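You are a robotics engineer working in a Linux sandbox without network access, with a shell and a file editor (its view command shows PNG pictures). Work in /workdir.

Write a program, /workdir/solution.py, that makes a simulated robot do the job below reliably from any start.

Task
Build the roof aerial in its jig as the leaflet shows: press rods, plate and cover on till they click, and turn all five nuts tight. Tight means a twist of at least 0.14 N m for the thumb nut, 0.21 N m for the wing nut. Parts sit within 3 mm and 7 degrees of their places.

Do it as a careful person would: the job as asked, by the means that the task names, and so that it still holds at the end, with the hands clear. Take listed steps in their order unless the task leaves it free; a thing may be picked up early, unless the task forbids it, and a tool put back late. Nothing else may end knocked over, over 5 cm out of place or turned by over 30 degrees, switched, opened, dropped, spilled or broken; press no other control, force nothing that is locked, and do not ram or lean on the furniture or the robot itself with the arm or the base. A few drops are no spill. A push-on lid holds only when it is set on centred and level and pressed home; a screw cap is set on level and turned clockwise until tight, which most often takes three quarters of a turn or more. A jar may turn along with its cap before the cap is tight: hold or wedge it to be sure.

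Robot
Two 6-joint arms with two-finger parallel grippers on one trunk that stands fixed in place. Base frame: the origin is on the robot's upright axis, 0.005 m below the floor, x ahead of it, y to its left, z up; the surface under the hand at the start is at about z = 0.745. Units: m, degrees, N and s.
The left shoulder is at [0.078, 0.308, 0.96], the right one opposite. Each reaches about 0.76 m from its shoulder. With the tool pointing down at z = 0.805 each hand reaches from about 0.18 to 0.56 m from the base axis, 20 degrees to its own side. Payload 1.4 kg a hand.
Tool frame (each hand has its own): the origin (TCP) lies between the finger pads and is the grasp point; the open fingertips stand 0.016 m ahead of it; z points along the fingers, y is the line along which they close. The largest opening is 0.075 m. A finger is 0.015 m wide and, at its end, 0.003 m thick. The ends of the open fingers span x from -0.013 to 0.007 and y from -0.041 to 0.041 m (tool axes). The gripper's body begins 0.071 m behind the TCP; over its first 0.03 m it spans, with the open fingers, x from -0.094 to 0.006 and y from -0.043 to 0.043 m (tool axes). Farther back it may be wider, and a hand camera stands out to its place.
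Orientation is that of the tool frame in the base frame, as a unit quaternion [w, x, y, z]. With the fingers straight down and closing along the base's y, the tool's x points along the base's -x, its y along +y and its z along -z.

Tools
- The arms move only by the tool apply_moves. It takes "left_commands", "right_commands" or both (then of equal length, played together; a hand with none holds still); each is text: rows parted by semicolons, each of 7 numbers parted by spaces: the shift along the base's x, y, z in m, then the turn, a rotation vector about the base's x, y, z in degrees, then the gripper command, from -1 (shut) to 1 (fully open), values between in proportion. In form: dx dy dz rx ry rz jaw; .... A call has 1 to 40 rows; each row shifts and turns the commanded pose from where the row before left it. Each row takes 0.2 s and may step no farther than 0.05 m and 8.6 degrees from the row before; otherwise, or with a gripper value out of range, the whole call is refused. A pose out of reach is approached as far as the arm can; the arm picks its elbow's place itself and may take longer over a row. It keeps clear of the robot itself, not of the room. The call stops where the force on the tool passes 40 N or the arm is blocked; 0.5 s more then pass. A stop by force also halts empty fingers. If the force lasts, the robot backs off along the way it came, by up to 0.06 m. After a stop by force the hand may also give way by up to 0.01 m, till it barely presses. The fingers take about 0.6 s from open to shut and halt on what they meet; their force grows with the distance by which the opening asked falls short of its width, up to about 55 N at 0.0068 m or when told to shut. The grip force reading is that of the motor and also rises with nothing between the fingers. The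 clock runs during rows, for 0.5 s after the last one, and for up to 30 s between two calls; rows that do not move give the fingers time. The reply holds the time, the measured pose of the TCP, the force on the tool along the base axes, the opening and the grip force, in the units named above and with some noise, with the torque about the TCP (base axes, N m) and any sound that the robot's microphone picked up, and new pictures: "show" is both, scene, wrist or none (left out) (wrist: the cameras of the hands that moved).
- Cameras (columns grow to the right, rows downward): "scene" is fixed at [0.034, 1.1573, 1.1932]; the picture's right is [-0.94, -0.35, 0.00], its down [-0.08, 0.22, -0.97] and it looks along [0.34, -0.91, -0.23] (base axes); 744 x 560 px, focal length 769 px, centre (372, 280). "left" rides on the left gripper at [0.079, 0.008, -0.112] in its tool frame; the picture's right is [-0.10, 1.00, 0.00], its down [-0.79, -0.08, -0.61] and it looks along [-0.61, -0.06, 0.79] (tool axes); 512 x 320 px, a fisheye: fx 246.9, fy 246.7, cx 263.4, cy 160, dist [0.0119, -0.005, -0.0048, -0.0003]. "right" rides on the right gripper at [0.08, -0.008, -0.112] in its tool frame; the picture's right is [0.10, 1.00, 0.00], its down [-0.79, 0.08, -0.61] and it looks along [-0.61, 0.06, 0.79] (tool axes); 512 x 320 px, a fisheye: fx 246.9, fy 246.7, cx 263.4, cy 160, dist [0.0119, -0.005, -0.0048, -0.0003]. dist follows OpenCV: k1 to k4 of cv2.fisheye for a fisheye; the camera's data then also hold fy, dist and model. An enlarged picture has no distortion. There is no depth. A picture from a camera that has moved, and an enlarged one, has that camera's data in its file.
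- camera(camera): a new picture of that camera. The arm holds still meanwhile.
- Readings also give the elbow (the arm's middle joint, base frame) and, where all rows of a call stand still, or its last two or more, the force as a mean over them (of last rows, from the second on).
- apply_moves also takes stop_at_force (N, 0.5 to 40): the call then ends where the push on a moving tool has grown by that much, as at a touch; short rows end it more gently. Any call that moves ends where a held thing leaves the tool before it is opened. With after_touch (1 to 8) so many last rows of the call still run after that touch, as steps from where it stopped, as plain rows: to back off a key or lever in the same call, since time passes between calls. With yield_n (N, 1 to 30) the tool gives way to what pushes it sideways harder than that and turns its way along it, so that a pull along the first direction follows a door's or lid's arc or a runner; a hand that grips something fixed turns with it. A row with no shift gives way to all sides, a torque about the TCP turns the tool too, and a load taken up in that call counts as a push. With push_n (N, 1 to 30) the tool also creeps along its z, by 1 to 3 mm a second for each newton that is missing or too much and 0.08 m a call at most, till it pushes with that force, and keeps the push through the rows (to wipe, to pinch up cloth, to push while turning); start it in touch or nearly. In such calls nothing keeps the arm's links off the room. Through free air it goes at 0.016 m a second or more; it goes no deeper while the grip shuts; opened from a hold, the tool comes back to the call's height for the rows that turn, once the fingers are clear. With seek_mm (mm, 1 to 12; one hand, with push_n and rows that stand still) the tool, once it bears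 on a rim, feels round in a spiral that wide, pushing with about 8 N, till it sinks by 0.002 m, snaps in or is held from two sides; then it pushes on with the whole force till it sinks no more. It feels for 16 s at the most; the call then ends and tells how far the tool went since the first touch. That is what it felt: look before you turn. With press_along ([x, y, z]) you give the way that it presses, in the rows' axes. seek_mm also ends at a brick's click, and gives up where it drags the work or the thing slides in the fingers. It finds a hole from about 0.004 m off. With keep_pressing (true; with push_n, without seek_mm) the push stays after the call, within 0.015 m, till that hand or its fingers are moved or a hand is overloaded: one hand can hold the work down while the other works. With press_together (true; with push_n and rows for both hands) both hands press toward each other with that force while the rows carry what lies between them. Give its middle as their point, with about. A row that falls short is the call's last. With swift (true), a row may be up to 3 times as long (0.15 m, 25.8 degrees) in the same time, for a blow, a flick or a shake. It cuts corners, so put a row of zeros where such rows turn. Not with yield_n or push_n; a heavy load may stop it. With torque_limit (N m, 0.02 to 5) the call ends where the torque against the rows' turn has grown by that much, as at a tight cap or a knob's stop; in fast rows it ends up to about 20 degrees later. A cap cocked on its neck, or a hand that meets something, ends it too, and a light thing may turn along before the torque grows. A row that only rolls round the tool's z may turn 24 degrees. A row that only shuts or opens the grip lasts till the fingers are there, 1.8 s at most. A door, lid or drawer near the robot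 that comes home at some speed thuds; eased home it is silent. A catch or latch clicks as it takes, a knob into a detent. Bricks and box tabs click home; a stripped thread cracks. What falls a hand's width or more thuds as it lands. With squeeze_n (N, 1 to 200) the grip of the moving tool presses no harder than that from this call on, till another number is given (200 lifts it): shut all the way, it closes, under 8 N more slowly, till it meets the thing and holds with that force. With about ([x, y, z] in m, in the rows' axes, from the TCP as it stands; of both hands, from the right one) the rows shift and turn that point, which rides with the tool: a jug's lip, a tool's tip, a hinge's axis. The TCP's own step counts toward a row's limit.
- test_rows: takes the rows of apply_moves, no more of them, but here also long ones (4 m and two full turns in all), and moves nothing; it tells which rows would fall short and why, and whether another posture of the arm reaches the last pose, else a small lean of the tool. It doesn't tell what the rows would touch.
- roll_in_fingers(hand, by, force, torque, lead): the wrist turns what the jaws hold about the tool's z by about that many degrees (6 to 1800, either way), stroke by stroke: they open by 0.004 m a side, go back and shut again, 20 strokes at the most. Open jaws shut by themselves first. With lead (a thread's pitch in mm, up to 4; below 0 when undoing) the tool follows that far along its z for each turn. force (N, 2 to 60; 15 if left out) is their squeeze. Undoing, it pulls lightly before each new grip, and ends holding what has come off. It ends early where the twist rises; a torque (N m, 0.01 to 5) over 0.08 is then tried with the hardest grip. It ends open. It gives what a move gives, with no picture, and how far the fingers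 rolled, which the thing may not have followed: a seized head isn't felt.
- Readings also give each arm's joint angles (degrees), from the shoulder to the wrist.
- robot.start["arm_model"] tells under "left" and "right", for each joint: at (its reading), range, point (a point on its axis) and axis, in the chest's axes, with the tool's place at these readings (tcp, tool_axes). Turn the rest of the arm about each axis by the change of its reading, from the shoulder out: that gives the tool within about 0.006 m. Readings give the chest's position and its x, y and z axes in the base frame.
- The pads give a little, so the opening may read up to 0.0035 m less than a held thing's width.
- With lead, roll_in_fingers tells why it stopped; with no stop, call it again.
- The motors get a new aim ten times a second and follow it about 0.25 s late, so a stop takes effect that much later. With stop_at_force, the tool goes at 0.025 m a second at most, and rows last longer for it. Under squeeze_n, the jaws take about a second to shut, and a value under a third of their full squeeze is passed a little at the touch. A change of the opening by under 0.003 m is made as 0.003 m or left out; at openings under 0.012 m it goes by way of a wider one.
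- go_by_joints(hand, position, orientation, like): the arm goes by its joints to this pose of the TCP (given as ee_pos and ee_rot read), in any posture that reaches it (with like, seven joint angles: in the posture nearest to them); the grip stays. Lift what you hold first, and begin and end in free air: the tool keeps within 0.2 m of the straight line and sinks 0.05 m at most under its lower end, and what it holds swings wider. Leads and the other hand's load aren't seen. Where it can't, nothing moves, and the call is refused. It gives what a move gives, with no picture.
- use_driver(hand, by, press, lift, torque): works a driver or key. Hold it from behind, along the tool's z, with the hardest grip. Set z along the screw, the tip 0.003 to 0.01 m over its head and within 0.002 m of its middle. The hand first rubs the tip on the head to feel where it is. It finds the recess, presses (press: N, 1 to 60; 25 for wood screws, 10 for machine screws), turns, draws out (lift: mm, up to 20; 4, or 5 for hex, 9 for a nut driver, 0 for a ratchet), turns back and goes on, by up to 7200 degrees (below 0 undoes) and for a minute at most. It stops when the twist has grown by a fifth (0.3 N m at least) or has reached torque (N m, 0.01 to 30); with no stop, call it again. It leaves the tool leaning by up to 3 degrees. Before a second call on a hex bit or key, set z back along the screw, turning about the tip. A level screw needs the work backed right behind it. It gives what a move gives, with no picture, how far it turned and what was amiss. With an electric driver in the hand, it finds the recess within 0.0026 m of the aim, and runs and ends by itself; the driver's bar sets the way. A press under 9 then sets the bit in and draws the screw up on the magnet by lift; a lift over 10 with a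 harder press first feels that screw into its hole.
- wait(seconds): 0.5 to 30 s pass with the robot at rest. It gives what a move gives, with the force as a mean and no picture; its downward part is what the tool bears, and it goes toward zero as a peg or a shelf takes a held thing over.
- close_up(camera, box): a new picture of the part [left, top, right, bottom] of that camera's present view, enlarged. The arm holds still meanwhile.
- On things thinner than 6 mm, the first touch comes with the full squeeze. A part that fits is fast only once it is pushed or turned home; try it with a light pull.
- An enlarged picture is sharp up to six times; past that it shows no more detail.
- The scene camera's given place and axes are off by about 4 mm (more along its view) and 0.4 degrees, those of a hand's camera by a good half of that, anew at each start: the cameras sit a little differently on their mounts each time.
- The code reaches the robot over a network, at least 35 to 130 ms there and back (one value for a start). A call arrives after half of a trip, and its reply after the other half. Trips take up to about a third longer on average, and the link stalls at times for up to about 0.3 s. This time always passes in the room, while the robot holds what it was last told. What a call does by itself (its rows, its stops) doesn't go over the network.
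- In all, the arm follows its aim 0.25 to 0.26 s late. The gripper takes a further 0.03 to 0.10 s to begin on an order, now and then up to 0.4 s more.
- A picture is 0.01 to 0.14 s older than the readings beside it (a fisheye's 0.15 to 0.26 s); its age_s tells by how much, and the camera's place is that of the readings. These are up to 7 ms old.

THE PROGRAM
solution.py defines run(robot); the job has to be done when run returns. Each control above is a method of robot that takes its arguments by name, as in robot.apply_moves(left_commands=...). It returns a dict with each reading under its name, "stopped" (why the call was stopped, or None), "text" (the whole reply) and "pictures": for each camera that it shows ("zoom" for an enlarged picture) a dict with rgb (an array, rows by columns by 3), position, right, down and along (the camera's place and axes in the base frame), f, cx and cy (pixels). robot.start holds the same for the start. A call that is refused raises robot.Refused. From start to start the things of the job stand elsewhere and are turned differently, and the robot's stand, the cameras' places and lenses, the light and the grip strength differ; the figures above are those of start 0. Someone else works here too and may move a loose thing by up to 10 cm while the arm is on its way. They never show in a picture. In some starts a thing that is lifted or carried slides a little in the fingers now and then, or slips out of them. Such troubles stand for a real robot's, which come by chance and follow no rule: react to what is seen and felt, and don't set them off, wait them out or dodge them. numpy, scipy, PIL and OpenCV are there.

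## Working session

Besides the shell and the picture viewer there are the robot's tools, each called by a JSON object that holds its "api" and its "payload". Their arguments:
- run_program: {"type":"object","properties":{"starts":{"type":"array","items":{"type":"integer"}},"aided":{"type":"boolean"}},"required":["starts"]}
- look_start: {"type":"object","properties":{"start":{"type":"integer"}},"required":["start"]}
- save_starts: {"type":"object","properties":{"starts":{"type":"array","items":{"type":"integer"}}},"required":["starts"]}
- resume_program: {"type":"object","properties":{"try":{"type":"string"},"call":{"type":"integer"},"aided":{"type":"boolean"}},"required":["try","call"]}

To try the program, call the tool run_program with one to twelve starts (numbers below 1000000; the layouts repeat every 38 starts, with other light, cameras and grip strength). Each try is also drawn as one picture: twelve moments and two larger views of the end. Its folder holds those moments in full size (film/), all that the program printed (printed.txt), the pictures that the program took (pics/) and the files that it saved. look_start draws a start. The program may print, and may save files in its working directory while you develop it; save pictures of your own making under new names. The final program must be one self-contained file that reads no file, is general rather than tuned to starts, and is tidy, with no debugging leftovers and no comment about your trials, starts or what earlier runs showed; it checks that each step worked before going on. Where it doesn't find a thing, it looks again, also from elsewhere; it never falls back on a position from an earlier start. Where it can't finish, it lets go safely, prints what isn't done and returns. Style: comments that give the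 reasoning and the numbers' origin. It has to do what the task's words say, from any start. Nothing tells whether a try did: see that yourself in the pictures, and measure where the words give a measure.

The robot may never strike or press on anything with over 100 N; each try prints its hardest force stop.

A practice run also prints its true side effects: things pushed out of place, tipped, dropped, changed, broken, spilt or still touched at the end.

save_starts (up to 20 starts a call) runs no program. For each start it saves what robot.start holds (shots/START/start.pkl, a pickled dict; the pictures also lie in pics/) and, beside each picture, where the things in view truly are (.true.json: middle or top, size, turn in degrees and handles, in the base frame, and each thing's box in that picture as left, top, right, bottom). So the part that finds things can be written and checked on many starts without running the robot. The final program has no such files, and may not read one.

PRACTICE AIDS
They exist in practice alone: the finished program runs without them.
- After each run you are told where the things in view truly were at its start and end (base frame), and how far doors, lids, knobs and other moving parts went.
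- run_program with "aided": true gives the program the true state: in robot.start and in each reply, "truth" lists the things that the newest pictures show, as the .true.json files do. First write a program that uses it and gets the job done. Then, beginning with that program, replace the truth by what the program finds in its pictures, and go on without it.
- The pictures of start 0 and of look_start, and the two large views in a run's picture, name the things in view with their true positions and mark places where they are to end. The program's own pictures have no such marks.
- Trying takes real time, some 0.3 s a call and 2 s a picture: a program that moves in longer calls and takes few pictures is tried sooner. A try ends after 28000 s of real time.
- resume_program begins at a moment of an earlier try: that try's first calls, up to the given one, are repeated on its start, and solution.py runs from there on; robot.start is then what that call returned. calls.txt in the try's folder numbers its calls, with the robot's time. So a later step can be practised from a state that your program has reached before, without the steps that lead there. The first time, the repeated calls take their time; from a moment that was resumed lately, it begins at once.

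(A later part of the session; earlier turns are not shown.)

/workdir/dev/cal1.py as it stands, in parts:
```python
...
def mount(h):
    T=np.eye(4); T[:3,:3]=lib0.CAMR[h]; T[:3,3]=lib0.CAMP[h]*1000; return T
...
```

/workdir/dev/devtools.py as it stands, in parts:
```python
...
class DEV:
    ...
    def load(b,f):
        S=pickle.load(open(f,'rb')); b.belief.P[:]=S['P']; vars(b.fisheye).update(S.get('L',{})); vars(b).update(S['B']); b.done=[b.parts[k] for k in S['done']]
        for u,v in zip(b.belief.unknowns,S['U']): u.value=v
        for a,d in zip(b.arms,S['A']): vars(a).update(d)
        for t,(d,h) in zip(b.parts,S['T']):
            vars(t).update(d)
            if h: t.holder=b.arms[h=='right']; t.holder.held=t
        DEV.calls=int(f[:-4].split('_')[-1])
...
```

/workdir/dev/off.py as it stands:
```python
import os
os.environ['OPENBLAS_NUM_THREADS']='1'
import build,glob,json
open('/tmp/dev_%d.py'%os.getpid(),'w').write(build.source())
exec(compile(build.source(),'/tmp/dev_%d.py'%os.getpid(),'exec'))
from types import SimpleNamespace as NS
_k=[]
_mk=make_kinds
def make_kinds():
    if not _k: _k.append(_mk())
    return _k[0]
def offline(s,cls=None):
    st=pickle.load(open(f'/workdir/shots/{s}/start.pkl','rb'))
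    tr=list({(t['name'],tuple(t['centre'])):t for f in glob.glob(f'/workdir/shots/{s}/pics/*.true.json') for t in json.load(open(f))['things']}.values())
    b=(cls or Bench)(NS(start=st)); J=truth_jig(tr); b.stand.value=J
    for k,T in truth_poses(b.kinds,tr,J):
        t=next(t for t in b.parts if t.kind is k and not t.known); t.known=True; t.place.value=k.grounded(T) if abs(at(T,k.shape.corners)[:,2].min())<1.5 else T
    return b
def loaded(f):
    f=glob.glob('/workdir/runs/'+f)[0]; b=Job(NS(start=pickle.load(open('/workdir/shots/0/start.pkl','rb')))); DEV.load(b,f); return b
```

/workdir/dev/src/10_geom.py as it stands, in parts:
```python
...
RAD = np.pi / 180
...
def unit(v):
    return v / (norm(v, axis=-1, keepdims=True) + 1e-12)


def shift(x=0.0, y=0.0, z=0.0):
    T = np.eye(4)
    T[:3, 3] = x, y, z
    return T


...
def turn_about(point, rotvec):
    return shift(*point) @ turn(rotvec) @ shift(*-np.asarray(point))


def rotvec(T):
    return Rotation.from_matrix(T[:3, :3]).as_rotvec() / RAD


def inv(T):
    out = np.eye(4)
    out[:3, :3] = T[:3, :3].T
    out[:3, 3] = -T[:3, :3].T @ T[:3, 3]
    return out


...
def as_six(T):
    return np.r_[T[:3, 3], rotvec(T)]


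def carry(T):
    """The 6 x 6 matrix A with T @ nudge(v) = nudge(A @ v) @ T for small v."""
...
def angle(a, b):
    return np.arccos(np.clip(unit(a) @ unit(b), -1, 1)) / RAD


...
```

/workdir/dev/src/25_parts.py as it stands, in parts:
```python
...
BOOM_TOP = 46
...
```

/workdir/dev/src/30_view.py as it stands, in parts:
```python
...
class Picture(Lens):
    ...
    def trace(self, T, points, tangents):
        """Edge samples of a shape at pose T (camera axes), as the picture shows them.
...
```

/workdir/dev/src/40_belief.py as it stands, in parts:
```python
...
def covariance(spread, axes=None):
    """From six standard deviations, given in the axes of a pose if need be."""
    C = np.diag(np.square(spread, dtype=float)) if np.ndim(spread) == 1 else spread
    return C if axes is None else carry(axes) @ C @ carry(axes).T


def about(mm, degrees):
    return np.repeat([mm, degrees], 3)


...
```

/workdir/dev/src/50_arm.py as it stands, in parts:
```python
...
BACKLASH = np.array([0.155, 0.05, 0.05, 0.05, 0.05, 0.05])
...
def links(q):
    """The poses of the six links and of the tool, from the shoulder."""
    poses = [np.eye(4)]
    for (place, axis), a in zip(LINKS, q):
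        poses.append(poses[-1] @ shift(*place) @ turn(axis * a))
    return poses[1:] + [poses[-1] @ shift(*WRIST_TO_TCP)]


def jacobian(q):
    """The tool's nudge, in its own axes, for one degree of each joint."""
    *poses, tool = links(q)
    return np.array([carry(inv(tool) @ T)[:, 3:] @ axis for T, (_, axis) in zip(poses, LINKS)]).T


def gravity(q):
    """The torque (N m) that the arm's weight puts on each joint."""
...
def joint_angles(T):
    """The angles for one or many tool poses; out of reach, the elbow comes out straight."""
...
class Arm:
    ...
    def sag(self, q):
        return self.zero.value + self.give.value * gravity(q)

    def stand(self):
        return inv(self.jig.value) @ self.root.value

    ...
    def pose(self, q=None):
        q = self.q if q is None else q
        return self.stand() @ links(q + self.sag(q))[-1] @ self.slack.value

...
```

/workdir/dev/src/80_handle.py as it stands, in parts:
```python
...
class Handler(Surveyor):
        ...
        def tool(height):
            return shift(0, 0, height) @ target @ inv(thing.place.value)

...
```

```bash
cd /workdir/dev; cat > t15.py <<'E'
from t14 import *
np.set_printoptions(precision=1)
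for r,k in(('032_start1',0),('032_start1',1),('032_start5',0)):
    log,meas=pickle.load(open(f'../runs/{r}/log.pkl','rb')); b=loaded(r+'/state_right*')
    arm=b.arms[k]; print(r,arm.side,arm.zero.value)
    M=[m for m in meas if m['side']==arm.side and m['thing']==-1 and m['score']>.7]
    for m in sorted(M,key=lambda m:m['motors'][2])[::4]:
        j=np.array(m['ja'])[[0,1,3,4,5,6]]; j[4]-=90; j*=[-arm.sign,1,1,1,arm.sign,1]
        print(m['call'],m['motors'].round(),m['motors']-j,joint_angles(inv(arm.shoulder)@m['aim'])-j, as_six(inv(links(j)[-1])@links(m['motors'])[-1]))
E
python t15.py
```

```text
032_start1 left [ 0.7  0.4 -0.9  5.6  1.  -3.3]
85 [-33.  54.  47.  67.  15.  40.] [ 0.   0.2 -0.2  0.1 -0.   0. ] [ 0.   0.3 -0.5  0.2 -0.   0. ] [-0.  -0.1  0.3 -0.   0.  -0. ]
155 [-24.  53.  55.  72.   5.  33.] [ 0.   0.1 -0.2  0.2 -0.   0. ] [-0.1 -0.1  0.2 -0.5 -0.  -0.1] [ 0.1 -0.  -0.2 -0.   0.1 -0. ]
218 [-34.  46.  63.  62.   2. -48.] [-0.   0.1 -0.1  0.1 -0.   0. ] [ 0.3  0.2 -0.2  0.1  0.  -0.3] [-0.1 -0.3  0.4  0.1  0.  -0. ]
135 [-42.  44.  65.  38.   6.   2.] [-0.   0.  -0.   0.1 -0.   0. ] [-0.6  1.2 -1.  -0.4  0.1  0.6] [ 0.3 -0.1  0.   0.   0.1 -0. ]
216 [-34.  46.  67.  59.   2. -48.] [-0.   0.1 -0.1  0.1 -0.  -0. ] [ 0.2  0.5 -0.9  0.4  0.  -0.5] [-0.  -0.5  0.4  0.1  0.1  0. ]
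95 [-44.  44.  70.  45.  17.  51.] [ 0.1  0.1 -0.1  0.1  0.   0. ] [ 0.3  0.1  0.2 -0.5  0.1 -0.3] [-0.3  0.5  0.5 -0.1  0.  -0. ]
123 [-23.  41.  71.  74.  -2. -59.] [ 0.   0.  -0.1  0.1  0.   0. ] [-0.1  0.7 -0.5  0.5  0.1 -0.4] [ 0.2  0.1 -0.2  0.   0.  -0.1]
109 [-16.  41.  75.  57. -12.  69.] [-0.  -0.  -0.   0.1  0.1  0. ] [ 0.  -0.6 -0.1  0.  -0.2 -0.1] [ 0.1  0.  -0.1 -0.  -0.1 -0. ]
147 [-25.  36.  77.  62. -21. -55.] [ 0.   0.1 -0.1  0.2  0.  -0.1] [-0.1  0.9 -0.4  0.4 -0.5 -0.8] [ 0.5 -0.2 -0.   0.1  0.1  0.1]
121 [-16.  38.  78.  51.  -5.  25.] [ 0.1  0.  -0.   0.1 -0.   0. ] [-0.  -0.5 -0.5  0.1 -0.  -0. ] [ 0.1  0.7  0.1 -0.1  0.1 -0.1]
151 [-25.  36.  81.  58. -21. -55.] [-0.   0.1 -0.1  0.1 -0.   0.1] [ 0.1  0.1 -0.8  0.4 -0.1 -0.3] [-0.1 -0.2  0.4  0.1  0.  -0.1]
166 [-19.  30.  87.  45.  -3.  29.] [ 0.   0.  -0.2  0.1  0.   0.1] [-0.2  0.8 -0.9  0.7  0.5  0.3] [-0.7  0.  -0.3 -0.  -0.1 -0.1]
133 [-23.  31.  91.  48.   5. -58.] [ 0.1  0.  -0.   0.1 -0.   0. ] [ 0.1 -0.3 -0.4  0.2  0.  -0.1] [ 0.5 -0.1  0.1  0.1  0.  -0.1]
131 [-24.  31.  93.  46.   5. -58.] [-0.  -0.1  0.   0.   0.   0.1] [-0.1  0.4 -0.2 -0.1  0.1  0.1] [-0.3 -0.2 -0.4 -0.  -0.  -0. ]
196 [-28.  24.  98.  50.  11. -53.] [ 0.1  0.  -0.   0.   0.   0.1] [ 0.5 -1.5  1.1 -0.8  0.7 -0.2] [ 0.4  0.1  0.2  0.   0.1 -0.1]
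198 [-28.  26. 103.  43.  11. -54.] [-0.   0.  -0.1  0.1  0.   0.1] [ 0.1 -0.5  0.4 -0.3  0.1  0. ] [-0.1 -0.  -0.2  0.   0.  -0. ]
99 [ -8.  20. 105.  42. -11. 108.] [-0.1  0.1 -0.1  0.1  0.   0.1] [ 0.2 -0.7 -0.  -0.1 -0.5  0.3] [ 0.3  0.2  0.3 -0.1 -0.  -0.1]
160 [-10.  15. 108.  34.  -4.  21.] [ 0.  -0.   0.   0.1  0.  -0. ] [ 0.3 -1.   0.8 -0.8 -0.5 -0.6] [ 0.4  0.3 -0.  -0.   0.1 -0. ]
032_start1 right [ 0.8 -0.2  0.8 -1.2 -1.6 -1. ]
281 [28. 58. 39. 76. 25. 66.] [ -0.   -0.   -0.    0.    0.  131.8] [ -0.3   0.8  -0.7   0.3   0.6 132. ] [ -73.4  -32.7   -0.6   -0.1   -0.1 -131.8]
283 [28. 57. 46. 69. 25. 66.] [ -0.    0.1  -0.1   0.    0.1 131.6] [ -0.   -0.1   0.5  -0.6   0.3 131.8] [ -73.5  -32.8    0.1   -0.1   -0.  -131.6]
277 [ 29.  55.  50.  61.   1. -24.] [ -0.    0.1  -0.1   0.1   0.  -47.4] [  0.2   0.5  -0.3  -0.1  -0.1 -47.4] [-14.1  32.4   0.2  -0.    0.1  47.4]
311 [14. 50. 53. 76.  0. -7.] [ -0.    0.    0.    0.    0.  -14.8] [  0.3   0.6  -0.2   0.4   0.  -14.5] [-1.3 11.2  0.  -0.   0.  14.8]
364 [ 28.  49.  58.  67.   0. -22.] [ -0.    0.   -0.    0.    0.  -44.5] [ -0.2  -0.3  -0.2   0.1   0.  -44.4] [-12.6  30.7   0.2  -0.    0.   44.6]
324 [ 13.  46.  61.  72.  -9. -52.] [   0.     0.    -0.     0.     0.1 -103.6] [   0.2    0.8   -0.4    0.3    0.4 -103.7] [-54.6  42.9   0.1  -0.1   0.  103.6]
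328 [ 13.  46.  64.  69.  -9. -51.] [   0.    -0.     0.1   -0.     0.  -102.9] [  -0.1   -0.2   -0.4    0.2   -0.  -102.9] [-53.8  43.1  -0.   -0.    0.  102.9]
322 [ -3.  45.  67.  66. -12. -35.] [  0.    0.1  -0.1   0.1   0.  -69.8] [ -0.1  -0.1  -0.7   0.5  -0.  -69.8] [-28.8  41.7   0.3  -0.    0.1  69.7]
352 [23. 43. 69. 66. 26. 71.] [  0.   -0.   -0.    0.1   0.1 142.8] [ -0.2  -0.5  -0.2  -0.1   0.2 142.9] [ -78.5  -26.7   -0.    -0.1    0.1 -142.8]
366 [14. 40. 71. 73. 19. 82.] [ -0.    0.    0.    0.1   0.1 163.3] [ -0.5  -0.9   0.1   0.5   0.4 163.7] [ -86.1  -12.9    0.2   -0.1    0.1 -163.2]
293 [ 15.  38.  75.  58. -25. -49.] [  0.  -0.   0.   0.   0. -98.] [ -0.4  -1.1   0.5  -0.3  -0.5 -97.7] [-50.1  44.   -0.   -0.    0.   97.9]
305 [ -0.  37.  76.  72.  -1. -84.] [  -0.     0.1   -0.1    0.     0.1 -167.9] [   0.4   -1.3    1.1    0.    -0.5 -168.2] [-87.1   9.2   0.3  -0.1   0.1 168. ]
344 [  26.   41.   79.   55.   11. -110.] [   0.     0.1   -0.1    0.1    0.  -220.2] [   0.    -0.4    0.5   -0.2   -0.  -220.2] [ -77.6  -28.6    0.2    0.    -0.1 -139.8]
63 [ 18.  27.  80.  63.  -0. -12.] [  0.    0.   -0.1   0.1   0.1 -24. ] [ -0.5   1.2  -1.3  -0.2  -0.4 -23.5] [-4.  18.4 -0.3 -0.1  0.  24. ]
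239 [36. 34. 82. 38.  6. 15.] [ 0.  -0.  -0.   0.   0.1 30.3] [ 0.2  0.8 -0.8  0.2  0.5 30.6] [ -6.  -21.9  -0.3  -0.1  -0.  -30.3]
390 [12. 31. 86. 57. 13. 84.] [ -0.    0.1  -0.1   0.1   0.1 168.2] [  0.4  -1.1   0.4   0.6   0.6 168.6] [ -87.    -9.2    0.3   -0.1    0.1 -168.2]
269 [  4.  29.  89.  55. -25. -88.] [  -0.     0.1   -0.1    0.     0.  -175.5] [  -0.5   -0.5   -0.1   -0.2   -0.5 -175.6] [-87.9   3.2   0.2  -0.1   0.  175.5]
257 [ 21.  27.  93.  32.  -7. -12.] [  0.    0.   -0.1   0.    0.  -24.3] [  0.4   0.9  -1.    0.9  -0.7 -24.7] [-4.  18.4  0.1 -0.   0.  24.2]
261 [ 21.  29.  96.  29.  -8. -12.] [  0.   -0.   -0.1   0.    0.  -24.4] [  0.1  -0.2  -0.8   0.3  -0.2 -24.3] [-4.3 18.2 -0.3 -0.1 -0.  24.4]
340 [ 28.  27.  97.  35. -16. -17.] [ -0.   -0.   -0.1   0.    0.1 -33.5] [ -0.1  -0.8   0.   -0.1  -0.1 -33.6] [-7.6 24.  -0.2 -0.1 -0.  33.6]
255 [  5.  25. 101.  27.   4.   1.] [-0.   0.1 -0.  -0.   0.1  1.2] [ 0.1 -0.2 -0.6  0.1  0.   1.1] [-0.1 -1.   0.3 -0.1  0.  -1.1]
032_start5 left [-0.   0.1  0.   2.3 -0.4 -0.4]
94 [-50.  61.  34.  76.   1.  45.] [-0.   0.1 -0.2  0.  -0.1 -0. ] [-0.  -0.2  0.6 -0.5  0.2  0.2] [ 0.2 -0.5  0.2  0.1  0.1  0. ]
96 [-49.  59.  44.  68.   1.  45.] [ 0.   0.1 -0.1  0.1 -0.1 -0. ] [ 0.1 -0.7  0.6 -0.7 -0.2 -0.2] [ 0.2 -0.3  0.1  0.1  0.1  0. ]
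126 [-42.  57.  48.  76.  -9.  -9.] [ 0.   0.1 -0.1  0.1 -0.1 -0. ] [ 0.1 -0.9  1.  -0.7 -0.1 -0.1] [ 0.1 -0.1  0.2  0.1  0.1  0. ]
207 [-44.  51.  55.  67.   5.  -7.] [ 0.   0.1 -0.   0.  -0.1  0. ] [ 0.1 -0.3  0.   0.1  0.  -0.1] [ 0.2 -0.1  0.5  0.1  0.1 -0. ]
205 [-43.  51.  58.  64.   5.  -7.] [ 0.   0.1 -0.1  0.  -0.1 -0. ] [ 0.2  0.1 -0.  -0.3  0.  -0.2] [-0.2 -0.2  0.4  0.1  0.  -0. ]
173 [-32.  47.  60.  75.   6.  28.] [ 0.1  0.1 -0.1  0.1 -0.1  0.1] [ 0.3  0.8 -0.6  0.6  0.2  0.3] [ 0.   0.2  0.   0.1  0.2 -0.1]
30 [-39.  36.  69.  55.  12.  33.] [ 0.  -0.   0.   0.  -0.1 -0.1] [ 0.5  0.8 -0.5 -0.7  0.1 -0.8] [ 0.4 -0.1  0.1  0.1  0.1  0.1]
106 [-54.  39.  72.  50.  18.  46.] [ 0.  -0.  -0.1  0.  -0.1 -0. ] [-0.   0.5  0.2 -1.5  0.5 -0.6] [-0.3 -0.4 -0.5  0.1  0.  -0. ]
235 [-29.  44.  74.  60.  -8.  68.] [-0.   0.1  0.  -0.  -0.2 -0. ] [ 0.1  0.   0.2 -0.3 -0.2 -0. ] [ 0.8  0.   0.7 -0.   0.2  0.1]
142 [-32.  38.  77.  73.  -1. -63.] [-0.   0.  -0.   0.1 -0.2 -0. ] [-0.1  0.4 -0.1  0.6  0.2 -0.7] [-0.4 -0.6  0.2  0.2 -0.1  0. ]
118 [-24.  38.  78.  61. -12.  64.] [ 0.   0.1 -0.1  0.  -0.1 -0. ] [-0.3  0.5 -0.3  0.   0.1 -0.6] [-0.3 -0.3  0.1  0.   0.   0. ]
146 [-32.  38.  80.  70.  -1. -64.] [-0.  -0.   0.   0.1 -0.1 -0. ] [ 0.1 -0.4 -0.3  0.2 -0.1 -0.2] [-0.1 -0.6 -0.2  0.1 -0.   0.1]
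120 [-25.  40.  81.  56. -12.  64.] [-0.   0.1 -0.   0.1 -0.1 -0. ] [-0.1 -0.1  0.7 -1.  -0.2 -0.1] [ 0.5  0.2  0.5 -0.1  0.2  0. ]
41 [-5. 24. 83. 70. -0. -1.] [-0.   0.1 -0.   0.1 -0.1  0. ] [-0.2 -0.8  0.6  0.2 -0.2 -0. ] [ 0.5 -0.4  0.3  0.1  0.2 -0. ]
191 [-27.  31.  85.  66.   3. 113.] [-0.1  0.1 -0.1  0.1 -0.1  0. ] [-0.1  0.7 -0.7  0.5  0.6  0.4] [ 0.6  0.2  0.2 -0.1  0.   0. ]
195 [-27.  32.  88.  63.   3. 113.] [ 0.   0.1 -0.1  0.  -0.1 -0.1] [ 0.  -0.1 -1.   0.5 -0.1 -0.1] [ 0.1 -0.2  0.4 -0.1  0.   0. ]
148 [-32.  27.  93.  52.   6. -63.] [ 0.   0.  -0.1  0.1 -0.1  0. ] [ 0.1 -0.9  0.5 -0.3  0.2 -0.2] [-0.4  0.2 -0.3  0.  -0.1 -0. ]
209 [-27.  24.  96.  50. -10. -21.] [ 0.1  0.  -0.1  0.2 -0.2  0. ] [ 0.2 -0.9  0.4 -0.3 -0.4 -0.4] [ 0.1  0.  -0.3  0.2  0.  -0.1]
161 [-29.  19. 103.  42.   3.  25.] [ 0.1  0.   0.   0.  -0.1  0. ] [ 0.  -0.7  0.4 -0.1 -0.3  0.3] [ 0.3  0.1  0.1  0.1  0.1 -0. ]
49 [ -4.   8. 106.  70.   1.  -1.] [-0.1  0.1 -0.   0.1 -0.1 -0. ] [ 0.  -0.9  1.1 -0.7  0.1 -0.2] [ 0.6 -0.4  0.1  0.1  0.2  0.1]
116 [-17.  21. 109.  41. -11. 102.] [ 0.   0.  -0.1  0.1 -0.1  0. ] [-0.1 -0.5 -0.2  0.  -0.1  0.1] [ 0.4 -0.2 -0.3 -0.   0.1 -0. ]
181 [-17.  15. 116.  27.  -4.  15.] [ 0.   0.  -0.   0.  -0.2  0. ] [ 0.   0.1  0.4 -0.6 -0.2  0. ] [-0.  -0.2  0.1  0.1  0.1 -0.1]
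```

```bash
cd /workdir/dev; cat > t16.py <<'E'
from t14 import *
np.set_printoptions(precision=2)
def lin(r,k):
    log,meas=pickle.load(open(f'../runs/{r}/log.pkl','rb')); b=loaded(r+'/state_right*')
    arm=b.arms[k]; arm.slack.value=np.eye(4)
    M=[m for m in meas if m['side']==arm.side and m['thing']==-1 and m['score']>.7]
    rows=[]
    for m in M:
        q=m['motors']-m['play']; t=q+arm.sag(q); tool=arm.stand()@links(t)[-1]; C=tool@arm.mount.value
        W=np.linalg.cholesky(np.linalg.inv(m['read'][1]+covariance([0,0,0,0,5,0],shift(0,0,BOOM_TOP))+covariance(about(.3,.05),tool))).T
        rows.append(NS(q=q,y=-W@as_six(C@m['read'][0]),Jq=W@carry(tool)@jacobian(t),Jr=W@carry(arm.stand()),Jm=W@carry(C),g=gravity(q),pl=m['play']/BACKLASH,W=W,C=C,tool=tool,
            L=[W@carry(arm.stand()@l) for l in links(t)],call=m['call']))
    return rows
def solve(rows,extra=lambda r:np.zeros((6,0))):
    A=np.vstack([np.c_[r.Jr*about(10,2),r.Jq*3,r.Jq*r.g*[0,.05,.05,.5,.5,0],r.Jm*about(3,.4),-r.Jq*r.pl*.1,extra(r)] for r in rows]); y=np.concatenate([r.y for r in rows])
    x=np.linalg.solve(A.T@A+np.eye(A.shape[1]),A.T@y)
    return ((A@x-y)**2).sum()+x@x,x
if __name__=='__main__':
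  for r in('032_start1','032_start5'):
    for k in(0,1):
        rows=lin(r,k); c,x=solve(rows); print(r,k,len(rows)*6,'base',round(c),'root',x[:6]*about(10,2),'zero',x[6:12]*3,'give',x[12:18],'mount',x[18:24])
        out=[]
        for j in range(6):
            for h in(1,2,3,4,6,9):
                c,x=solve(rows,lambda r:np.c_[r.Jq[:,j]*np.sin(h*r.q[j]*RAD),r.Jq[:,j]*np.cos(h*r.q[j]*RAD)]*3); out.append((round(c),'harm',j,h,x[-2:]*3))
            for i in range(6):
                c,x=solve(rows,lambda r:np.c_[r.Jq[:,j]*(r.q[i]-rows[0].q[i])*.1]); out.append((round(c),'couple',j,i,x[-1:]*.1))
                c,x=solve(rows,lambda r:np.c_[r.L[j][:,i]*10]); out.append((round(c),'link',j,i,x[-1:]*10))
            c,x=solve(rows,lambda r:np.c_[r.Jq[:,j]*r.call/100]); out.append((round(c),'time',j,x[-1:]))
        c,x=solve(rows,lambda r:r.W*r.call/100*5); out.append((round(c),'jigtime',x[-6:]*5))
        for o in sorted(out,key=lambda o:o[0])[:8]: print('    ',*o)
E
python t16.py
```

```text
032_start1 0 432 base 1500 root [-5.82  1.36  3.43 -0.63 -0.82  0.05] zero [ 0.12  2.92 -1.69  1.24  0.05 -0.12] give [ 0.   -0.73 -3.77  0.74  3.24  0.  ] mount [-0.2  -1.2   0.98 -0.46  0.57  0.52]
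     827 harm 2 1 [-5.02  0.56]
     855 harm 2 2 [0.21 1.44]
     918 harm 2 3 [ 0.71 -0.01]
     978 harm 2 4 [ 0.15 -0.38]
     1002 harm 2 6 [-0.25  0.07]
     1203 harm 1 9 [ 0.07 -0.27]
     1219 harm 2 9 [ 0.09 -0.17]
     1220 link 0 0 [-18.8]
032_start1 1 498 base 602 root [ 0.21  0.03 -0.21  0.03  0.04 -0.01] zero [-0.03 -0.2  -0.12  0.26  0.01  0.04] give [ 0.    0.42 -0.33  0.21  0.72  0.  ] mount [ 0.01  0.02  0.12  0.06  0.01 -0.  ]
     551 harm 4 6 [-0.18 -0.08]
     552 harm 4 4 [-0.35 -0.15]
     560 harm 4 3 [-0.41 -0.25]
     563 couple 0 3 [0.]
     563 couple 4 3 [0.]
     565 couple 2 1 [0.01]
     568 harm 4 2 [-0.4  -0.55]
     568 harm 4 9 [-0.09 -0.04]
032_start5 0 510 base 280 root [-0.53  0.22 -1.99  0.03 -0.23  0.  ] zero [ 0.    0.02  0.07  0.25 -0.09  0.01] give [ 0.   -0.02 -1.17  0.09  0.49  0.  ] mount [-0.04  0.02  0.03 -0.01  0.09  0.09]
     268 harm 3 6 [-0.05  0.04]
     268 harm 3 9 [ 0.04 -0.02]
     270 harm 0 6 [0.04 0.02]
     270 harm 3 4 [-0.02 -0.1 ]
     271 harm 3 1 [0.85 0.54]
     271 harm 3 2 [ 0.26 -0.09]
     271 harm 3 3 [ 0.08 -0.12]
     271 couple 3 1 [0.]
032_start5 1 504 base 281 root [-0.53  0.17 -2.53 -0.01 -0.21  0.  ] zero [ 0.01 -0.37  0.03  0.14 -0.04 -0.  ] give [ 0.    0.45 -0.1   0.05  0.59  0.  ] mount [-0.07  0.13 -0.04 -0.01  0.08  0.09]
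     243 harm 3 6 [-0.08  0.03]
     244 harm 3 4 [ 0.01 -0.11]
     246 harm 3 3 [ 0.13 -0.09]
     248 harm 3 2 [ 0.28 -0.  ]
     249 harm 3 1 [0.81 0.61]
     260 harm 2 4 [0.02 0.04]
     261 harm 2 3 [-0.06  0.02]
     262 harm 2 1 [0.38 0.06]
```

```bash
cd /workdir/dev; cat > t17.py <<'E'
from t16 import *
def mid(r):
    # the best determined point of the boom
    S=np.linalg.inv(r.W.T@r.W); ys=np.arange(-300,301,5)
    return np.array([0,min(ys,key=lambda y:(carry(shift(0,-y,-46))@S@carry(shift(0,-y,-46)).T)[:3,:3].trace()),46.])
def focal(r):
    p=mid(r); e=r.C[:3,3]; d=p-e; ax=unit(np.cross(r.C[:3,2],d)); th=angle(r.C[:3,2],d)
    return r.W@(np.r_[-d,0,0,0]+carry(shift(*e))@np.r_[0,0,0,ax*th])
def dist(r):
    p=mid(r); e=r.C[:3,3]; return r.W@np.r_[p-e,0,0,0]
T=dict(scale=lambda r:np.c_[r.W@np.r_[r.C[:3,3],0,0,0]]*.1,focal=lambda r:np.c_[focal(r)]*.1,dist=lambda r:np.c_[dist(r)]*.1,
  links=lambda r:np.hstack([l[:,:3] for l in r.L[:6]])*10, axes=lambda r:np.hstack([l[:,3:] for l in r.L[:6]]),
  give=lambda r:r.Jq*r.g,
  h2=lambda r:np.c_[r.Jq[:,2]*np.sin(r.q[2]*RAD),r.Jq[:,2]*np.cos(r.q[2]*RAD)]*10)
for r in('032_start1','032_start5'):
    for k in(0,1):
        rows=lin(r,k); print(r,k,round(solve(rows)[0]))
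        for n,f in T.items():
            c,x=solve(rows,f); print('   ',n,round(c),x[30:])
E
python t17.py; grep "pose\|!!" ../runs/032_start1/out.txt | head -30 | cut -c1-80
```

```text
032_start1 0 1500
    scale 1244 [-0.22]
    focal 1426 [-0.12]
    dist 1474 [0.06]
    links 1139 [-1.35 -0.03  1.1   1.53 -0.03 -0.2  -0.14 -0.03 -0.21  0.27 -0.03  0.85  0.27  0.02  0.   -0.02 -0.03  0.  ]
    axes 1315 [ 1.26  0.31  0.02  0.    0.32 -0.09 -0.08 -0.21  0.34  3.32  0.12  0.1  -0.24 -0.38 -0.   -0.35 -0.12 -0.  ]
    give 1426 [ 0.    0.03 -0.81  1.02  1.95  0.  ]
    h2 824 [-0.5   0.06]
032_start1 1 602
    scale 581 [-0.07]
    focal 597 [-0.04]
    dist 600 [-0.02]
    links 555 [ 0.02  0.05  0.27 -0.18  0.05 -0.33  0.    0.05  0.04 -0.08  0.05  0.41 -0.08 -0.01  0.   -0.03  0.01  0.  ]
    axes 532 [-0.34 -0.01  0.01  0.24 -0.01  0.08  0.2  -0.02  0.4  -0.63  0.04 -0.36  0.09 -0.25  0.01  0.01  0.02  0.01]
    give 600 [ 0.    0.03 -0.08  0.2   0.5  -0.  ]
    h2 579 [0.04 0.05]
032_start5 0 280
    scale 277 [-0.02]
    focal 274 [-0.03]
    dist 279 [0.01]
    links 271 [-0.05 -0.01  0.05  0.02 -0.01 -0.06 -0.   -0.01  0.02  0.05 -0.01  0.24  0.05  0.01 -0.04 -0.03 -0.01 -0.04]
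    axes 264 [ 0.26  0.03  0.03  0.19  0.02 -0.16  0.14 -0.01  0.14  0.51  0.03 -0.01 -0.01 -0.16 -0.   -0.03  0.04 -0.  ]
    give 275 [ 0.    0.01 -0.18  0.17  0.3   0.  ]
    h2 275 [-0.02  0.01]
032_start5 1 281
    scale 280 [0.02]
    focal 277 [0.03]
    dist 274 [-0.03]
    links 268 [ 0.22 -0.01 -0.05 -0.24 -0.01 -0.05  0.01 -0.01  0.01 -0.07 -0.01  0.2  -0.07 -0.02 -0.01 -0.   -0.02 -0.01]
    axes 264 [-0.05 -0.02  0.   -0.09 -0.03  0.01 -0.01  0.01  0.08  0.31  0.02 -0.09 -0.03 -0.19  0.01 -0.01  0.04  0.01]
    give 281 [ 0.    0.02 -0.02  0.05  0.34 -0.  ]
    h2 262 [0.04 0.01]
[85 104s w143] pose 1 [-33.   54.3  47.3  67.   14.6  39.9] [[ 0.3 -0.2  0.3 -0.
[91 109s w148] pose 2 [-8.7 39.1 76.  63.2  4.1 62.2] [[ 0.1 -0.2  0.2 -0.4 -0. 
[97 114s w153] pose 3 [-44.1  44.   68.1  46.8  17.   50.3] [[ 0.2 -0.2  0.2 -0.
[103 119s w157] pose 4 [ -8.7  21.8 106.2  39.9 -11.2 107.5] [[ 0.2 -0.1 -0.  -0
[109 124s w162] pose 5 [-15.7  41.1  75.3  57.4 -12.5  68.8] [[ 0.1 -0.2  0.1 -0
[115 129s w167] pose 6 [-23.6  54.1  50.2  74.5  -5.8 -12.9] [[ 0.1 -0.2  0.  -0
[121 134s w172] pose 7 [-15.9  37.9  78.1  51.5  -5.1  25.2] [[ 0.  -0.2  0.1 -0
[127 139s w177] pose 8 [-23.1  41.1  74.4  70.2  -2.2 -58.6] [[ 0.  -0.2  0.  -0
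[133 143s w181] pose 9 [-23.6  30.6  90.8  48.5   5.4 -57.8] [[ 0.  -0.1  0.  -0
[139 149s w186] pose 10 [-42.   44.4  68.   35.2   5.8   2.6] [[-0.1 -0.1 -0.1 -
[145 154s w191] pose 11 [-20.7  22.4 101.4  37.9   3.3  29.6] [[ 0.  -0.  -0.  -
[151 159s w196] pose 12 [-25.   35.9  80.7  58.5 -20.7 -54.8] [[ 0.  -0.   0.  -
[157 164s w201] pose 13 [-23.7  52.9  52.   75.3   4.9  32.8] [[ 0.  -0.  -0.1 -
[164 170s w206] pose 14 [ -9.8  15.4 111.8  29.3  -4.1  20.3] [[ 0.1 -0.1  0.1 -
[170 175s w211] pose 15 [-19.3  30.9  89.4  42.   -2.9  29. ] [[ 0.1 -0.1 -0.  -
[176 181s w216] pose 16 [-43.4  59.5  38.6  52.1  -5.    9.3] [[ 0.1  0.  -0.3  
[182 186s w222] pose 17 [-34.2  56.9  43.3  70.3   3.8  -2.5] [[ 0.  -0.1 -0.2 -
[188 191s w227] pose 18 [-19.3  27.   94.5  46.2 -10.3 -15.8] [[ 0.  -0.1 -0.2  
[194 196s w232] pose 19 [-28.8  44.1  66.3  62.4 -11.7 -52.1] [[-0.  -0.1 -0.2  
[200 201s w237] pose 20 [-27.5  24.6 101.2  45.7  11.  -53.6] [[ 0.  -0.2 -0.  -
[206 207s w242] pose 21 [-30.8  36.6  81.   61.   29.1  83.1] [[-0.  -0.3 -0.   
[212 212s w247] pose 22 [-19.9  46.7  65.   63.9  -9.5  73.2] [[ 0.  -0.4  0.2  
[218 218s w252] pose 23 [-33.4  46.2  63.3  61.8   1.9 -47.6] [[-0.  -0.3  0.2 -
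[224 223s w257] pose 24 [-27.7  58.8  45.8  66.2 -20.7  80.7] [[ 0.  -0.2 -0.   
[230 229s w262] pose 25 [-19.4  18.7 106.3  42.3  20.8  71.7] [[ 0.  -0.2  0.  -
[236 234s w267] pose 26 [ -0.4  32.7  91.8  56.3 -18.   99.3] [[ 0.  -0.2  0.1  
[243 243s w275] pose 1 [36.6 34.8 85.1 35.4  5.4 14.4] [[-0.2 -0.1 -0.1  0.1 -0.
[249 249s w281] pose 2 [  15.9   42.9   70.2   77.2  -22.2 -100.8] [[-0.2 -0.2  
[255 254s w286] pose 3 [  4.7  25.  101.   26.5   3.9   0.5] [[-0.1 -0.1 -0.1  0
[261 259s w291] pose 4 [ 21.2  28.5  95.7  29.1  -7.7 -12.3] [[-0.1 -0.1 -0.1  0
```

View /workdir/runs/032_start1/film.png

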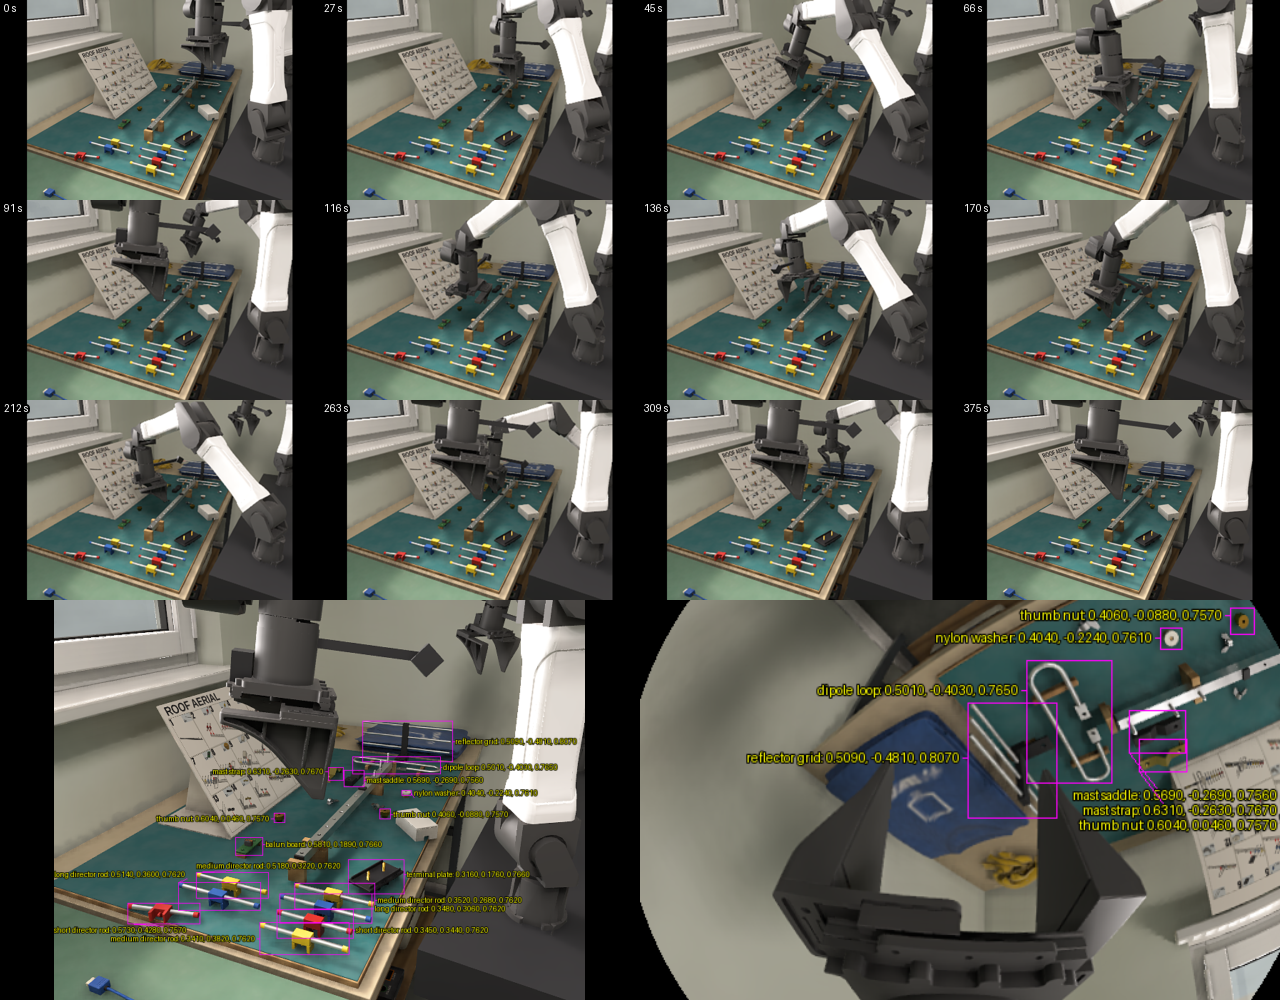

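```bash
cd /workdir/dev; cat > t18.py <<'E'
from t14 import *
np.set_printoptions(precision=1)
for s,k in((1,0),(1,1),(5,0)):
    r='032_start%d'%s
    log,meas=pickle.load(open(f'../runs/{r}/log.pkl','rb')); b=loaded(r+'/state_right*'); J=offline(s).stand.value
    print(r,k,as_six(inv(J)@b.stand.value))
    arm=b.arms[k]
    M=[m for m in meas if m['side']==arm.side and m['thing']==-1 and m['score']>.7]
    for m in sorted(M,key=lambda m:m['motors'][2])[::3 if (s,k)==(1,0) else 6]:
        q=m['motors']-m['play']; rd=arm.shoulder@links(q)[-1]
        C=inv(m['read'][0])
        # take the roll about the boom from the model
        Cm=arm.pose(q)@arm.mount.value; roll=rotvec(Cm@inv(C))[1]; C=turn_about([0,0,46],Y*roll)@C
        tr=J@C@inv(arm.mount.value)
        print(m['call'],q.round(),'dpos',tr[:3,3]-rd[:3,3],'tool',as_six(inv(rd)@tr),'dq',joint_angles(inv(arm.shoulder)@tr)-q)
E
python t18.py
```

```text
032_start1 0 [-7.5 10.   2.5  0.1  0.   1.1]
85 [-33.  54.  47.  67.  15.  40.] dpos [-6.2 17.7 -4.7] tool [ 5.  18.1  4.5 -3.9  3.3  4.4] dq [ 0.8  3.5 -5.4  6.9  0.9 -3.9]
83 [-33.  53.  54.  63.  15.  40.] dpos [-4.1 16.5 -4.8] tool [ 3.3 16.5  5.2 -3.8  3.3  4.5] dq [ 0.8  3.9 -6.   7.   0.9 -4. ]
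214 [-34.  45.  61.  65.   2. -47.] dpos [ 3.6 13.1 -2.4] tool [12.5  5.2  2.2  3.   4.3  3.3] dq [ 0.9  4.9 -7.7  7.9  1.2 -4. ]
190 [-28.  43.  64.  65. -12. -52.] dpos [ 2.7 12.7 -3.1] tool [12.5  4.6  0.   3.2  4.   2.1] dq [ 0.9  5.  -7.9  8.2  1.3 -3.9]
135 [-41.  44.  66.  38.   6.   2.] dpos [  7.9  16.2 -10.9] tool [ 9.2 17.   8.3 -1.2  5.4  4.2] dq [ 1.3  5.1 -8.2  8.3  0.5 -4.8]
194 [-29.  44.  66.  62. -12. -52.] dpos [ 4.4 12.5 -3.5] tool [12.2  6.2  0.5  3.2  3.9  2.1] dq [ 1.   5.2 -8.3  8.3  1.2 -4.1]
192 [-29.  44.  68.  60. -12. -52.] dpos [ 3.7 12.8 -3. ] tool [12.4  5.6 -0.1  3.2  4.   2.1] dq [ 0.9  4.9 -7.9  8.2  1.2 -4. ]
137 [-42.  45.  70.  32.   6.   3.] dpos [  8.5  15.9 -10.6] tool [ 8.6 17.1  8.4 -1.2  5.3  4. ] dq [ 1.3  4.9 -7.9  8.2  0.6 -4.6]
123 [-23.  41.  71.  74.  -2. -59.] dpos [5.1 7.8 2. ] tool [ 7.   6.  -2.5  3.6  3.   2.7] dq [ 0.7  5.2 -8.3  7.8  0.9 -3.6]
117 [-16.  37.  75.  55.  -5.  25.] dpos [-1.5  6.8 -4.1] tool [ 1.   7.6  2.7 -2.8  4.3  3.2] dq [ 0.2  5.  -7.7  7.8  0.8 -3.8]
91 [-9. 39. 76. 63.  4. 62.] dpos [-1.7  4.6 -2.3] tool [-2.5  4.1  2.5 -4.3  2.1  3.5] dq [ 0.3  5.2 -7.9  7.5  0.3 -3.4]
89 [-9. 40. 77. 61.  4. 62.] dpos [-3.2  4.5 -1.3] tool [-1.6  5.2  1.5 -4.4  2.1  3.5] dq [ 0.2  4.8 -7.5  7.5  0.4 -3.3]
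121 [-16.  38.  78.  51.  -5.  25.] dpos [-0.9  7.9 -4.2] tool [ 0.2  8.5  2.8 -2.6  4.3  2.8] dq [ 0.4  4.8 -7.3  7.6  0.6 -3.6]
43 [ 3. 26. 81. 69. -0.  5.] dpos [-1.6 -0.4 -1.5] tool [ 1.8 -0.1  1.3 -0.8  4.9  3.1] dq [-0.6  4.7 -6.   6.2  0.5 -2.5]
149 [-25.  36.  83.  56. -21. -55.] dpos [ 5.   9.1 -2.1] tool [ 8.2  6.4 -1.6  3.1  3.6  1.5] dq [ 0.7  4.7 -7.4  7.8  1.3 -3.9]
129 [-24.  29.  89.  52.   5. -58.] dpos [ 3.6  7.7 -2.3] tool [7.1 4.2 3.1 3.7 3.3 3.8] dq [ 0.6  4.3 -6.   6.6  0.9 -3.9]
133 [-24.  31.  91.  49.   5. -58.] dpos [ 3.4  7.4 -2.7] tool [6.8 3.9 3.5 3.7 3.3 3.7] dq [ 0.6  4.2 -5.9  6.6  0.9 -3.8]
184 [-19.  26.  92.  49. -10. -16.] dpos [ 1.8  8.5 -2.5] tool [3.9 8.1 0.7 0.4 5.  2.2] dq [ 0.5  4.3 -6.   6.8  1.  -3.5]
188 [-19.  27.  95.  46. -10. -16.] dpos [ 1.3  8.2 -3.5] tool [4.5 7.7 1.6 0.4 5.  2.5] dq [ 0.4  4.2 -5.8  6.6  1.1 -3.7]
141 [-22.  21.  99.  42.   3.  30.] dpos [ 1.3  8.9 -5.2] tool [-1.1  9.2  4.8 -3.1  4.   3.7] dq [ 0.6  4.4 -5.7  6.3  0.7 -4. ]
198 [-28.  26. 103.  43.  11. -54.] dpos [ 4.7  7.5 -0.5] tool [6.5 5.6 2.3 3.3 3.6 4.2] dq [ 0.7  3.9 -5.3  6.2  1.  -4. ]
53 [  3.   8. 104.  68.  -1.   6.] dpos [-0.8  0.7  2.1] tool [ 0.7  0.8 -2.1 -0.9  4.6  3.1] dq [-0.6  4.1 -4.3  4.9  0.6 -2.5]
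230 [-19.  19. 106.  42.  21.  72.] dpos [-2.5  7.3 -5.5] tool [-2.1  6.9  6.2 -4.4  1.   5. ] dq [ 0.6  3.8 -4.5  5.3  0.5 -3.9]
228 [-20.  19. 108.  39.  21.  72.] dpos [-2.6  6.9 -4.5] tool [-2.1  6.6  5.1 -4.4  1.   5.1] dq [ 0.5  3.7 -4.7  5.6  0.5 -3.9]
032_start1 1 [-7.5 10.   2.5  0.1  0.   1.1]
281 [28. 58. 39. 76. 25. 66.] dpos [ 0.1  1.9 -3.1] tool [-0.4 -0.4  3.6  1.2  1.9  1.2] dq [ 0.9 -0.2  0.8 -1.3 -2.4 -2.2]
287 [ 26.  54.  47.  78.   4. -65.] dpos [ 1.8  3.2 -2. ] tool [ 0.5  3.5  2.2  0.8 -2.1  0.5] dq [ 1.   0.8 -1.5  0.5 -2.3 -1.5]
311 [14. 50. 53. 76.  0. -7.] dpos [2.1 0.9 0.1] tool [-2.2  0.7 -0.1  1.3 -0.6  1. ] dq [ 0.4  0.1 -0.4 -0.2 -1.4 -1.4]
313 [14. 51. 60. 69.  0. -7.] dpos [ 1.   1.3 -0.3] tool [-1.1  1.2  0.3  1.3 -0.6  0.3] dq [ 0.6 -0.2  0.3 -0.6 -1.4 -0.9]
328 [ 13.  46.  64.  69.  -9. -51.] dpos [ 0.6  2.2 -0.3] tool [ 1.   2.1 -0.   0.9 -1.8  0.6] dq [ 0.9 -0.2  0.4 -0.4 -2.  -1.5]
299 [-7. 41. 69. 60. 13. 11.] dpos [-0.3  1.3 -0.2] tool [0.3 1.3 0.3 1.8 0.1 0.8] dq [ 0.7 -0.5  0.7 -0.7 -1.9 -1.6]
366 [14. 40. 71. 73. 19. 82.] dpos [ 1.1  0.7 -0.1] tool [-0.6 -1.2  0.2  0.8  2.1  0.8] dq [ 0.9 -0.1  0.1 -0.7 -2.2 -1.9]
372 [ 2. 37. 76. 60.  2. 50.] dpos [-1.6  2.6  0.3] tool [-1.1  2.9 -0.5  1.1  0.7  0.3] dq [ 0.8 -0.7  1.2 -0.9 -1.4 -1.1]
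344 [  26.   41.   79.   55.   11. -110.] dpos [ 0.8 -0.3 -1.4] tool [-0.6  0.7  1.3 -0.9 -1.5  0.5] dq [ 0.6 -0.4  0.6 -0.6 -1.8 -1.2]
384 [11. 34. 81. 58.  6. 40.] dpos [-0.2  2.2  1. ] tool [-1.7  1.5 -0.8  1.9  1.   1.2] dq [ 1.  -0.2  0.2 -0.5 -2.3 -2.3]
390 [12. 31. 86. 57. 13. 84.] dpos [-0.5 -0.8  0.7] tool [ 0.6  0.5 -0.9  0.7  1.6  1. ] dq [ 0.6 -0.5  0.7 -0.8 -1.7 -1.7]
271 [  4.  31.  93.  50. -25. -88.] dpos [0.5 1.2 2.3] tool [ 0.1  0.8 -2.5 -0.6 -1.7  0.8] dq [ 0.9 -0.5  0.6 -0.4 -1.8 -1.4]
261 [ 21.  29.  96.  29.  -8. -12.] dpos [-1.3  1.1  1.1] tool [ 0.5  1.2 -1.5  1.5 -0.6  0.5] dq [ 0.8 -0.3  0.4 -0.2 -2.  -1.2]
338 [ 28.  28.  99.  32. -16. -17.] dpos [-0.5  1.6  2.2] tool [-0.8  1.4 -2.3  1.7 -0.8  0.7] dq [ 0.9 -0.1 -0.1  0.2 -2.2 -1.5]
032_start5 0 [-11.4  -3.9  -0.2  -0.    0.   -0.3]
94 [-50.  61.  34.  76.   1.  45.] dpos [ 3.2 11.5 -4.8] tool [-1.7 12.2  3.8 -2.5  2.2  0.2] dq [ 1.   5.2 -9.   7.2  0.1 -1.2]
128 [-42.  57.  45.  79.  -9.  -9.] dpos [ 3.2  9.1 -1.1] tool [ 5.   8.3 -0.3  0.5  2.8 -0.2] dq [ 1.   3.7 -6.3  5.5  0.  -1.3]
207 [-43.  51.  55.  67.   5.  -7.] dpos [ 2.1 10.1 -2.4] tool [6.6 7.9 2.5 0.4 3.  0.5] dq [ 1.   2.6 -4.   4.4 -0.1 -1.2]
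86 [-43.  48.  59.  63.  16.  36.] dpos [ 1.5 10.3 -2.7] tool [ 0.5  9.9  4.1 -1.5  2.5  1.1] dq [ 1.1  2.1 -3.2  3.7 -0.4 -1.4]
30 [-40.  36.  69.  55.  12.  33.] dpos [ 0.6 10.3 -4.2] tool [ 1.7 10.4  3.5 -1.3  2.7  0.9] dq [ 1.2  1.7 -2.3  3.3 -0.7 -1.4]
154 [-51.  40.  73.  37.   6.  -1.] dpos [ 4.5 10.9 -8.5] tool [9.4 9.6 5.6 0.2 3.2 0.8] dq [ 1.3  2.1 -2.5  3.6 -0.7 -1.5]
142 [-32.  38.  77.  73.  -1. -63.] dpos [ 2.9  7.2 -0.2] tool [ 7.4  2.3  0.3  2.4  0.9 -0. ] dq [ 1.2  2.4 -3.4  3.6 -0.1 -1.2]
100 [-17.  36.  79.  66.   5.  57.] dpos [ 0.4  5.3 -0.6] tool [-3.6  3.7  1.  -1.8  2.   0.5] dq [ 1.   2.5 -3.6  3.6 -0.7 -1.2]
120 [-24.  40.  81.  56. -12.  64.] dpos [ 0.8  7.1 -1. ] tool [-5.1  5.  -0.6 -2.3  1.3 -0.4] dq [ 0.9  2.2 -3.3  4.  -0.2 -1.2]
227 [-40.  32.  84.  63.  30.  79.] dpos [ 2.3  8.9 -2. ] tool [-5.2  5.1  5.9 -2.2  0.9  1.9] dq [ 1.3  1.6 -2.1  2.4 -0.4 -2.1]
195 [-27.  32.  88.  63.   3. 112.] dpos [ 1.1  6.7 -1.5] tool [-6.7 -0.6  1.9 -2.6 -0.6  0.3] dq [ 1.1  2.1 -2.9  3.4 -0.3 -1.3]
187 [-28.  29.  95.  40.  -2.  24.] dpos [-0.4  8.5 -2.6] tool [ 1.4  8.8  1.  -0.9  2.7  0.1] dq [ 1.1  1.8 -2.4  3.6 -0.5 -1.3]
161 [-29.  19. 103.  42.   3.  24.] dpos [-0.5  8.1 -3. ] tool [ 1.8  8.3  2.1 -1.   2.7  0.4] dq [ 1.1  1.8 -2.   3.1 -0.5 -1.3]
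112 [-16.  19. 107.  45. -11. 101.] dpos [-0.2  5.2 -3.1] tool [-5.7  1.   1.8 -2.6 -0.3 -0.3] dq [ 0.9  2.  -2.5  3.3 -0.3 -1.1]
181 [-18.  15. 116.  27.  -4.  15.] dpos [-0.5  5.3 -3.3] tool [ 1.8  5.7  1.9 -0.7  2.8  0. ] dq [ 0.8  2.1 -2.5  3.4 -0.3 -1. ]
```

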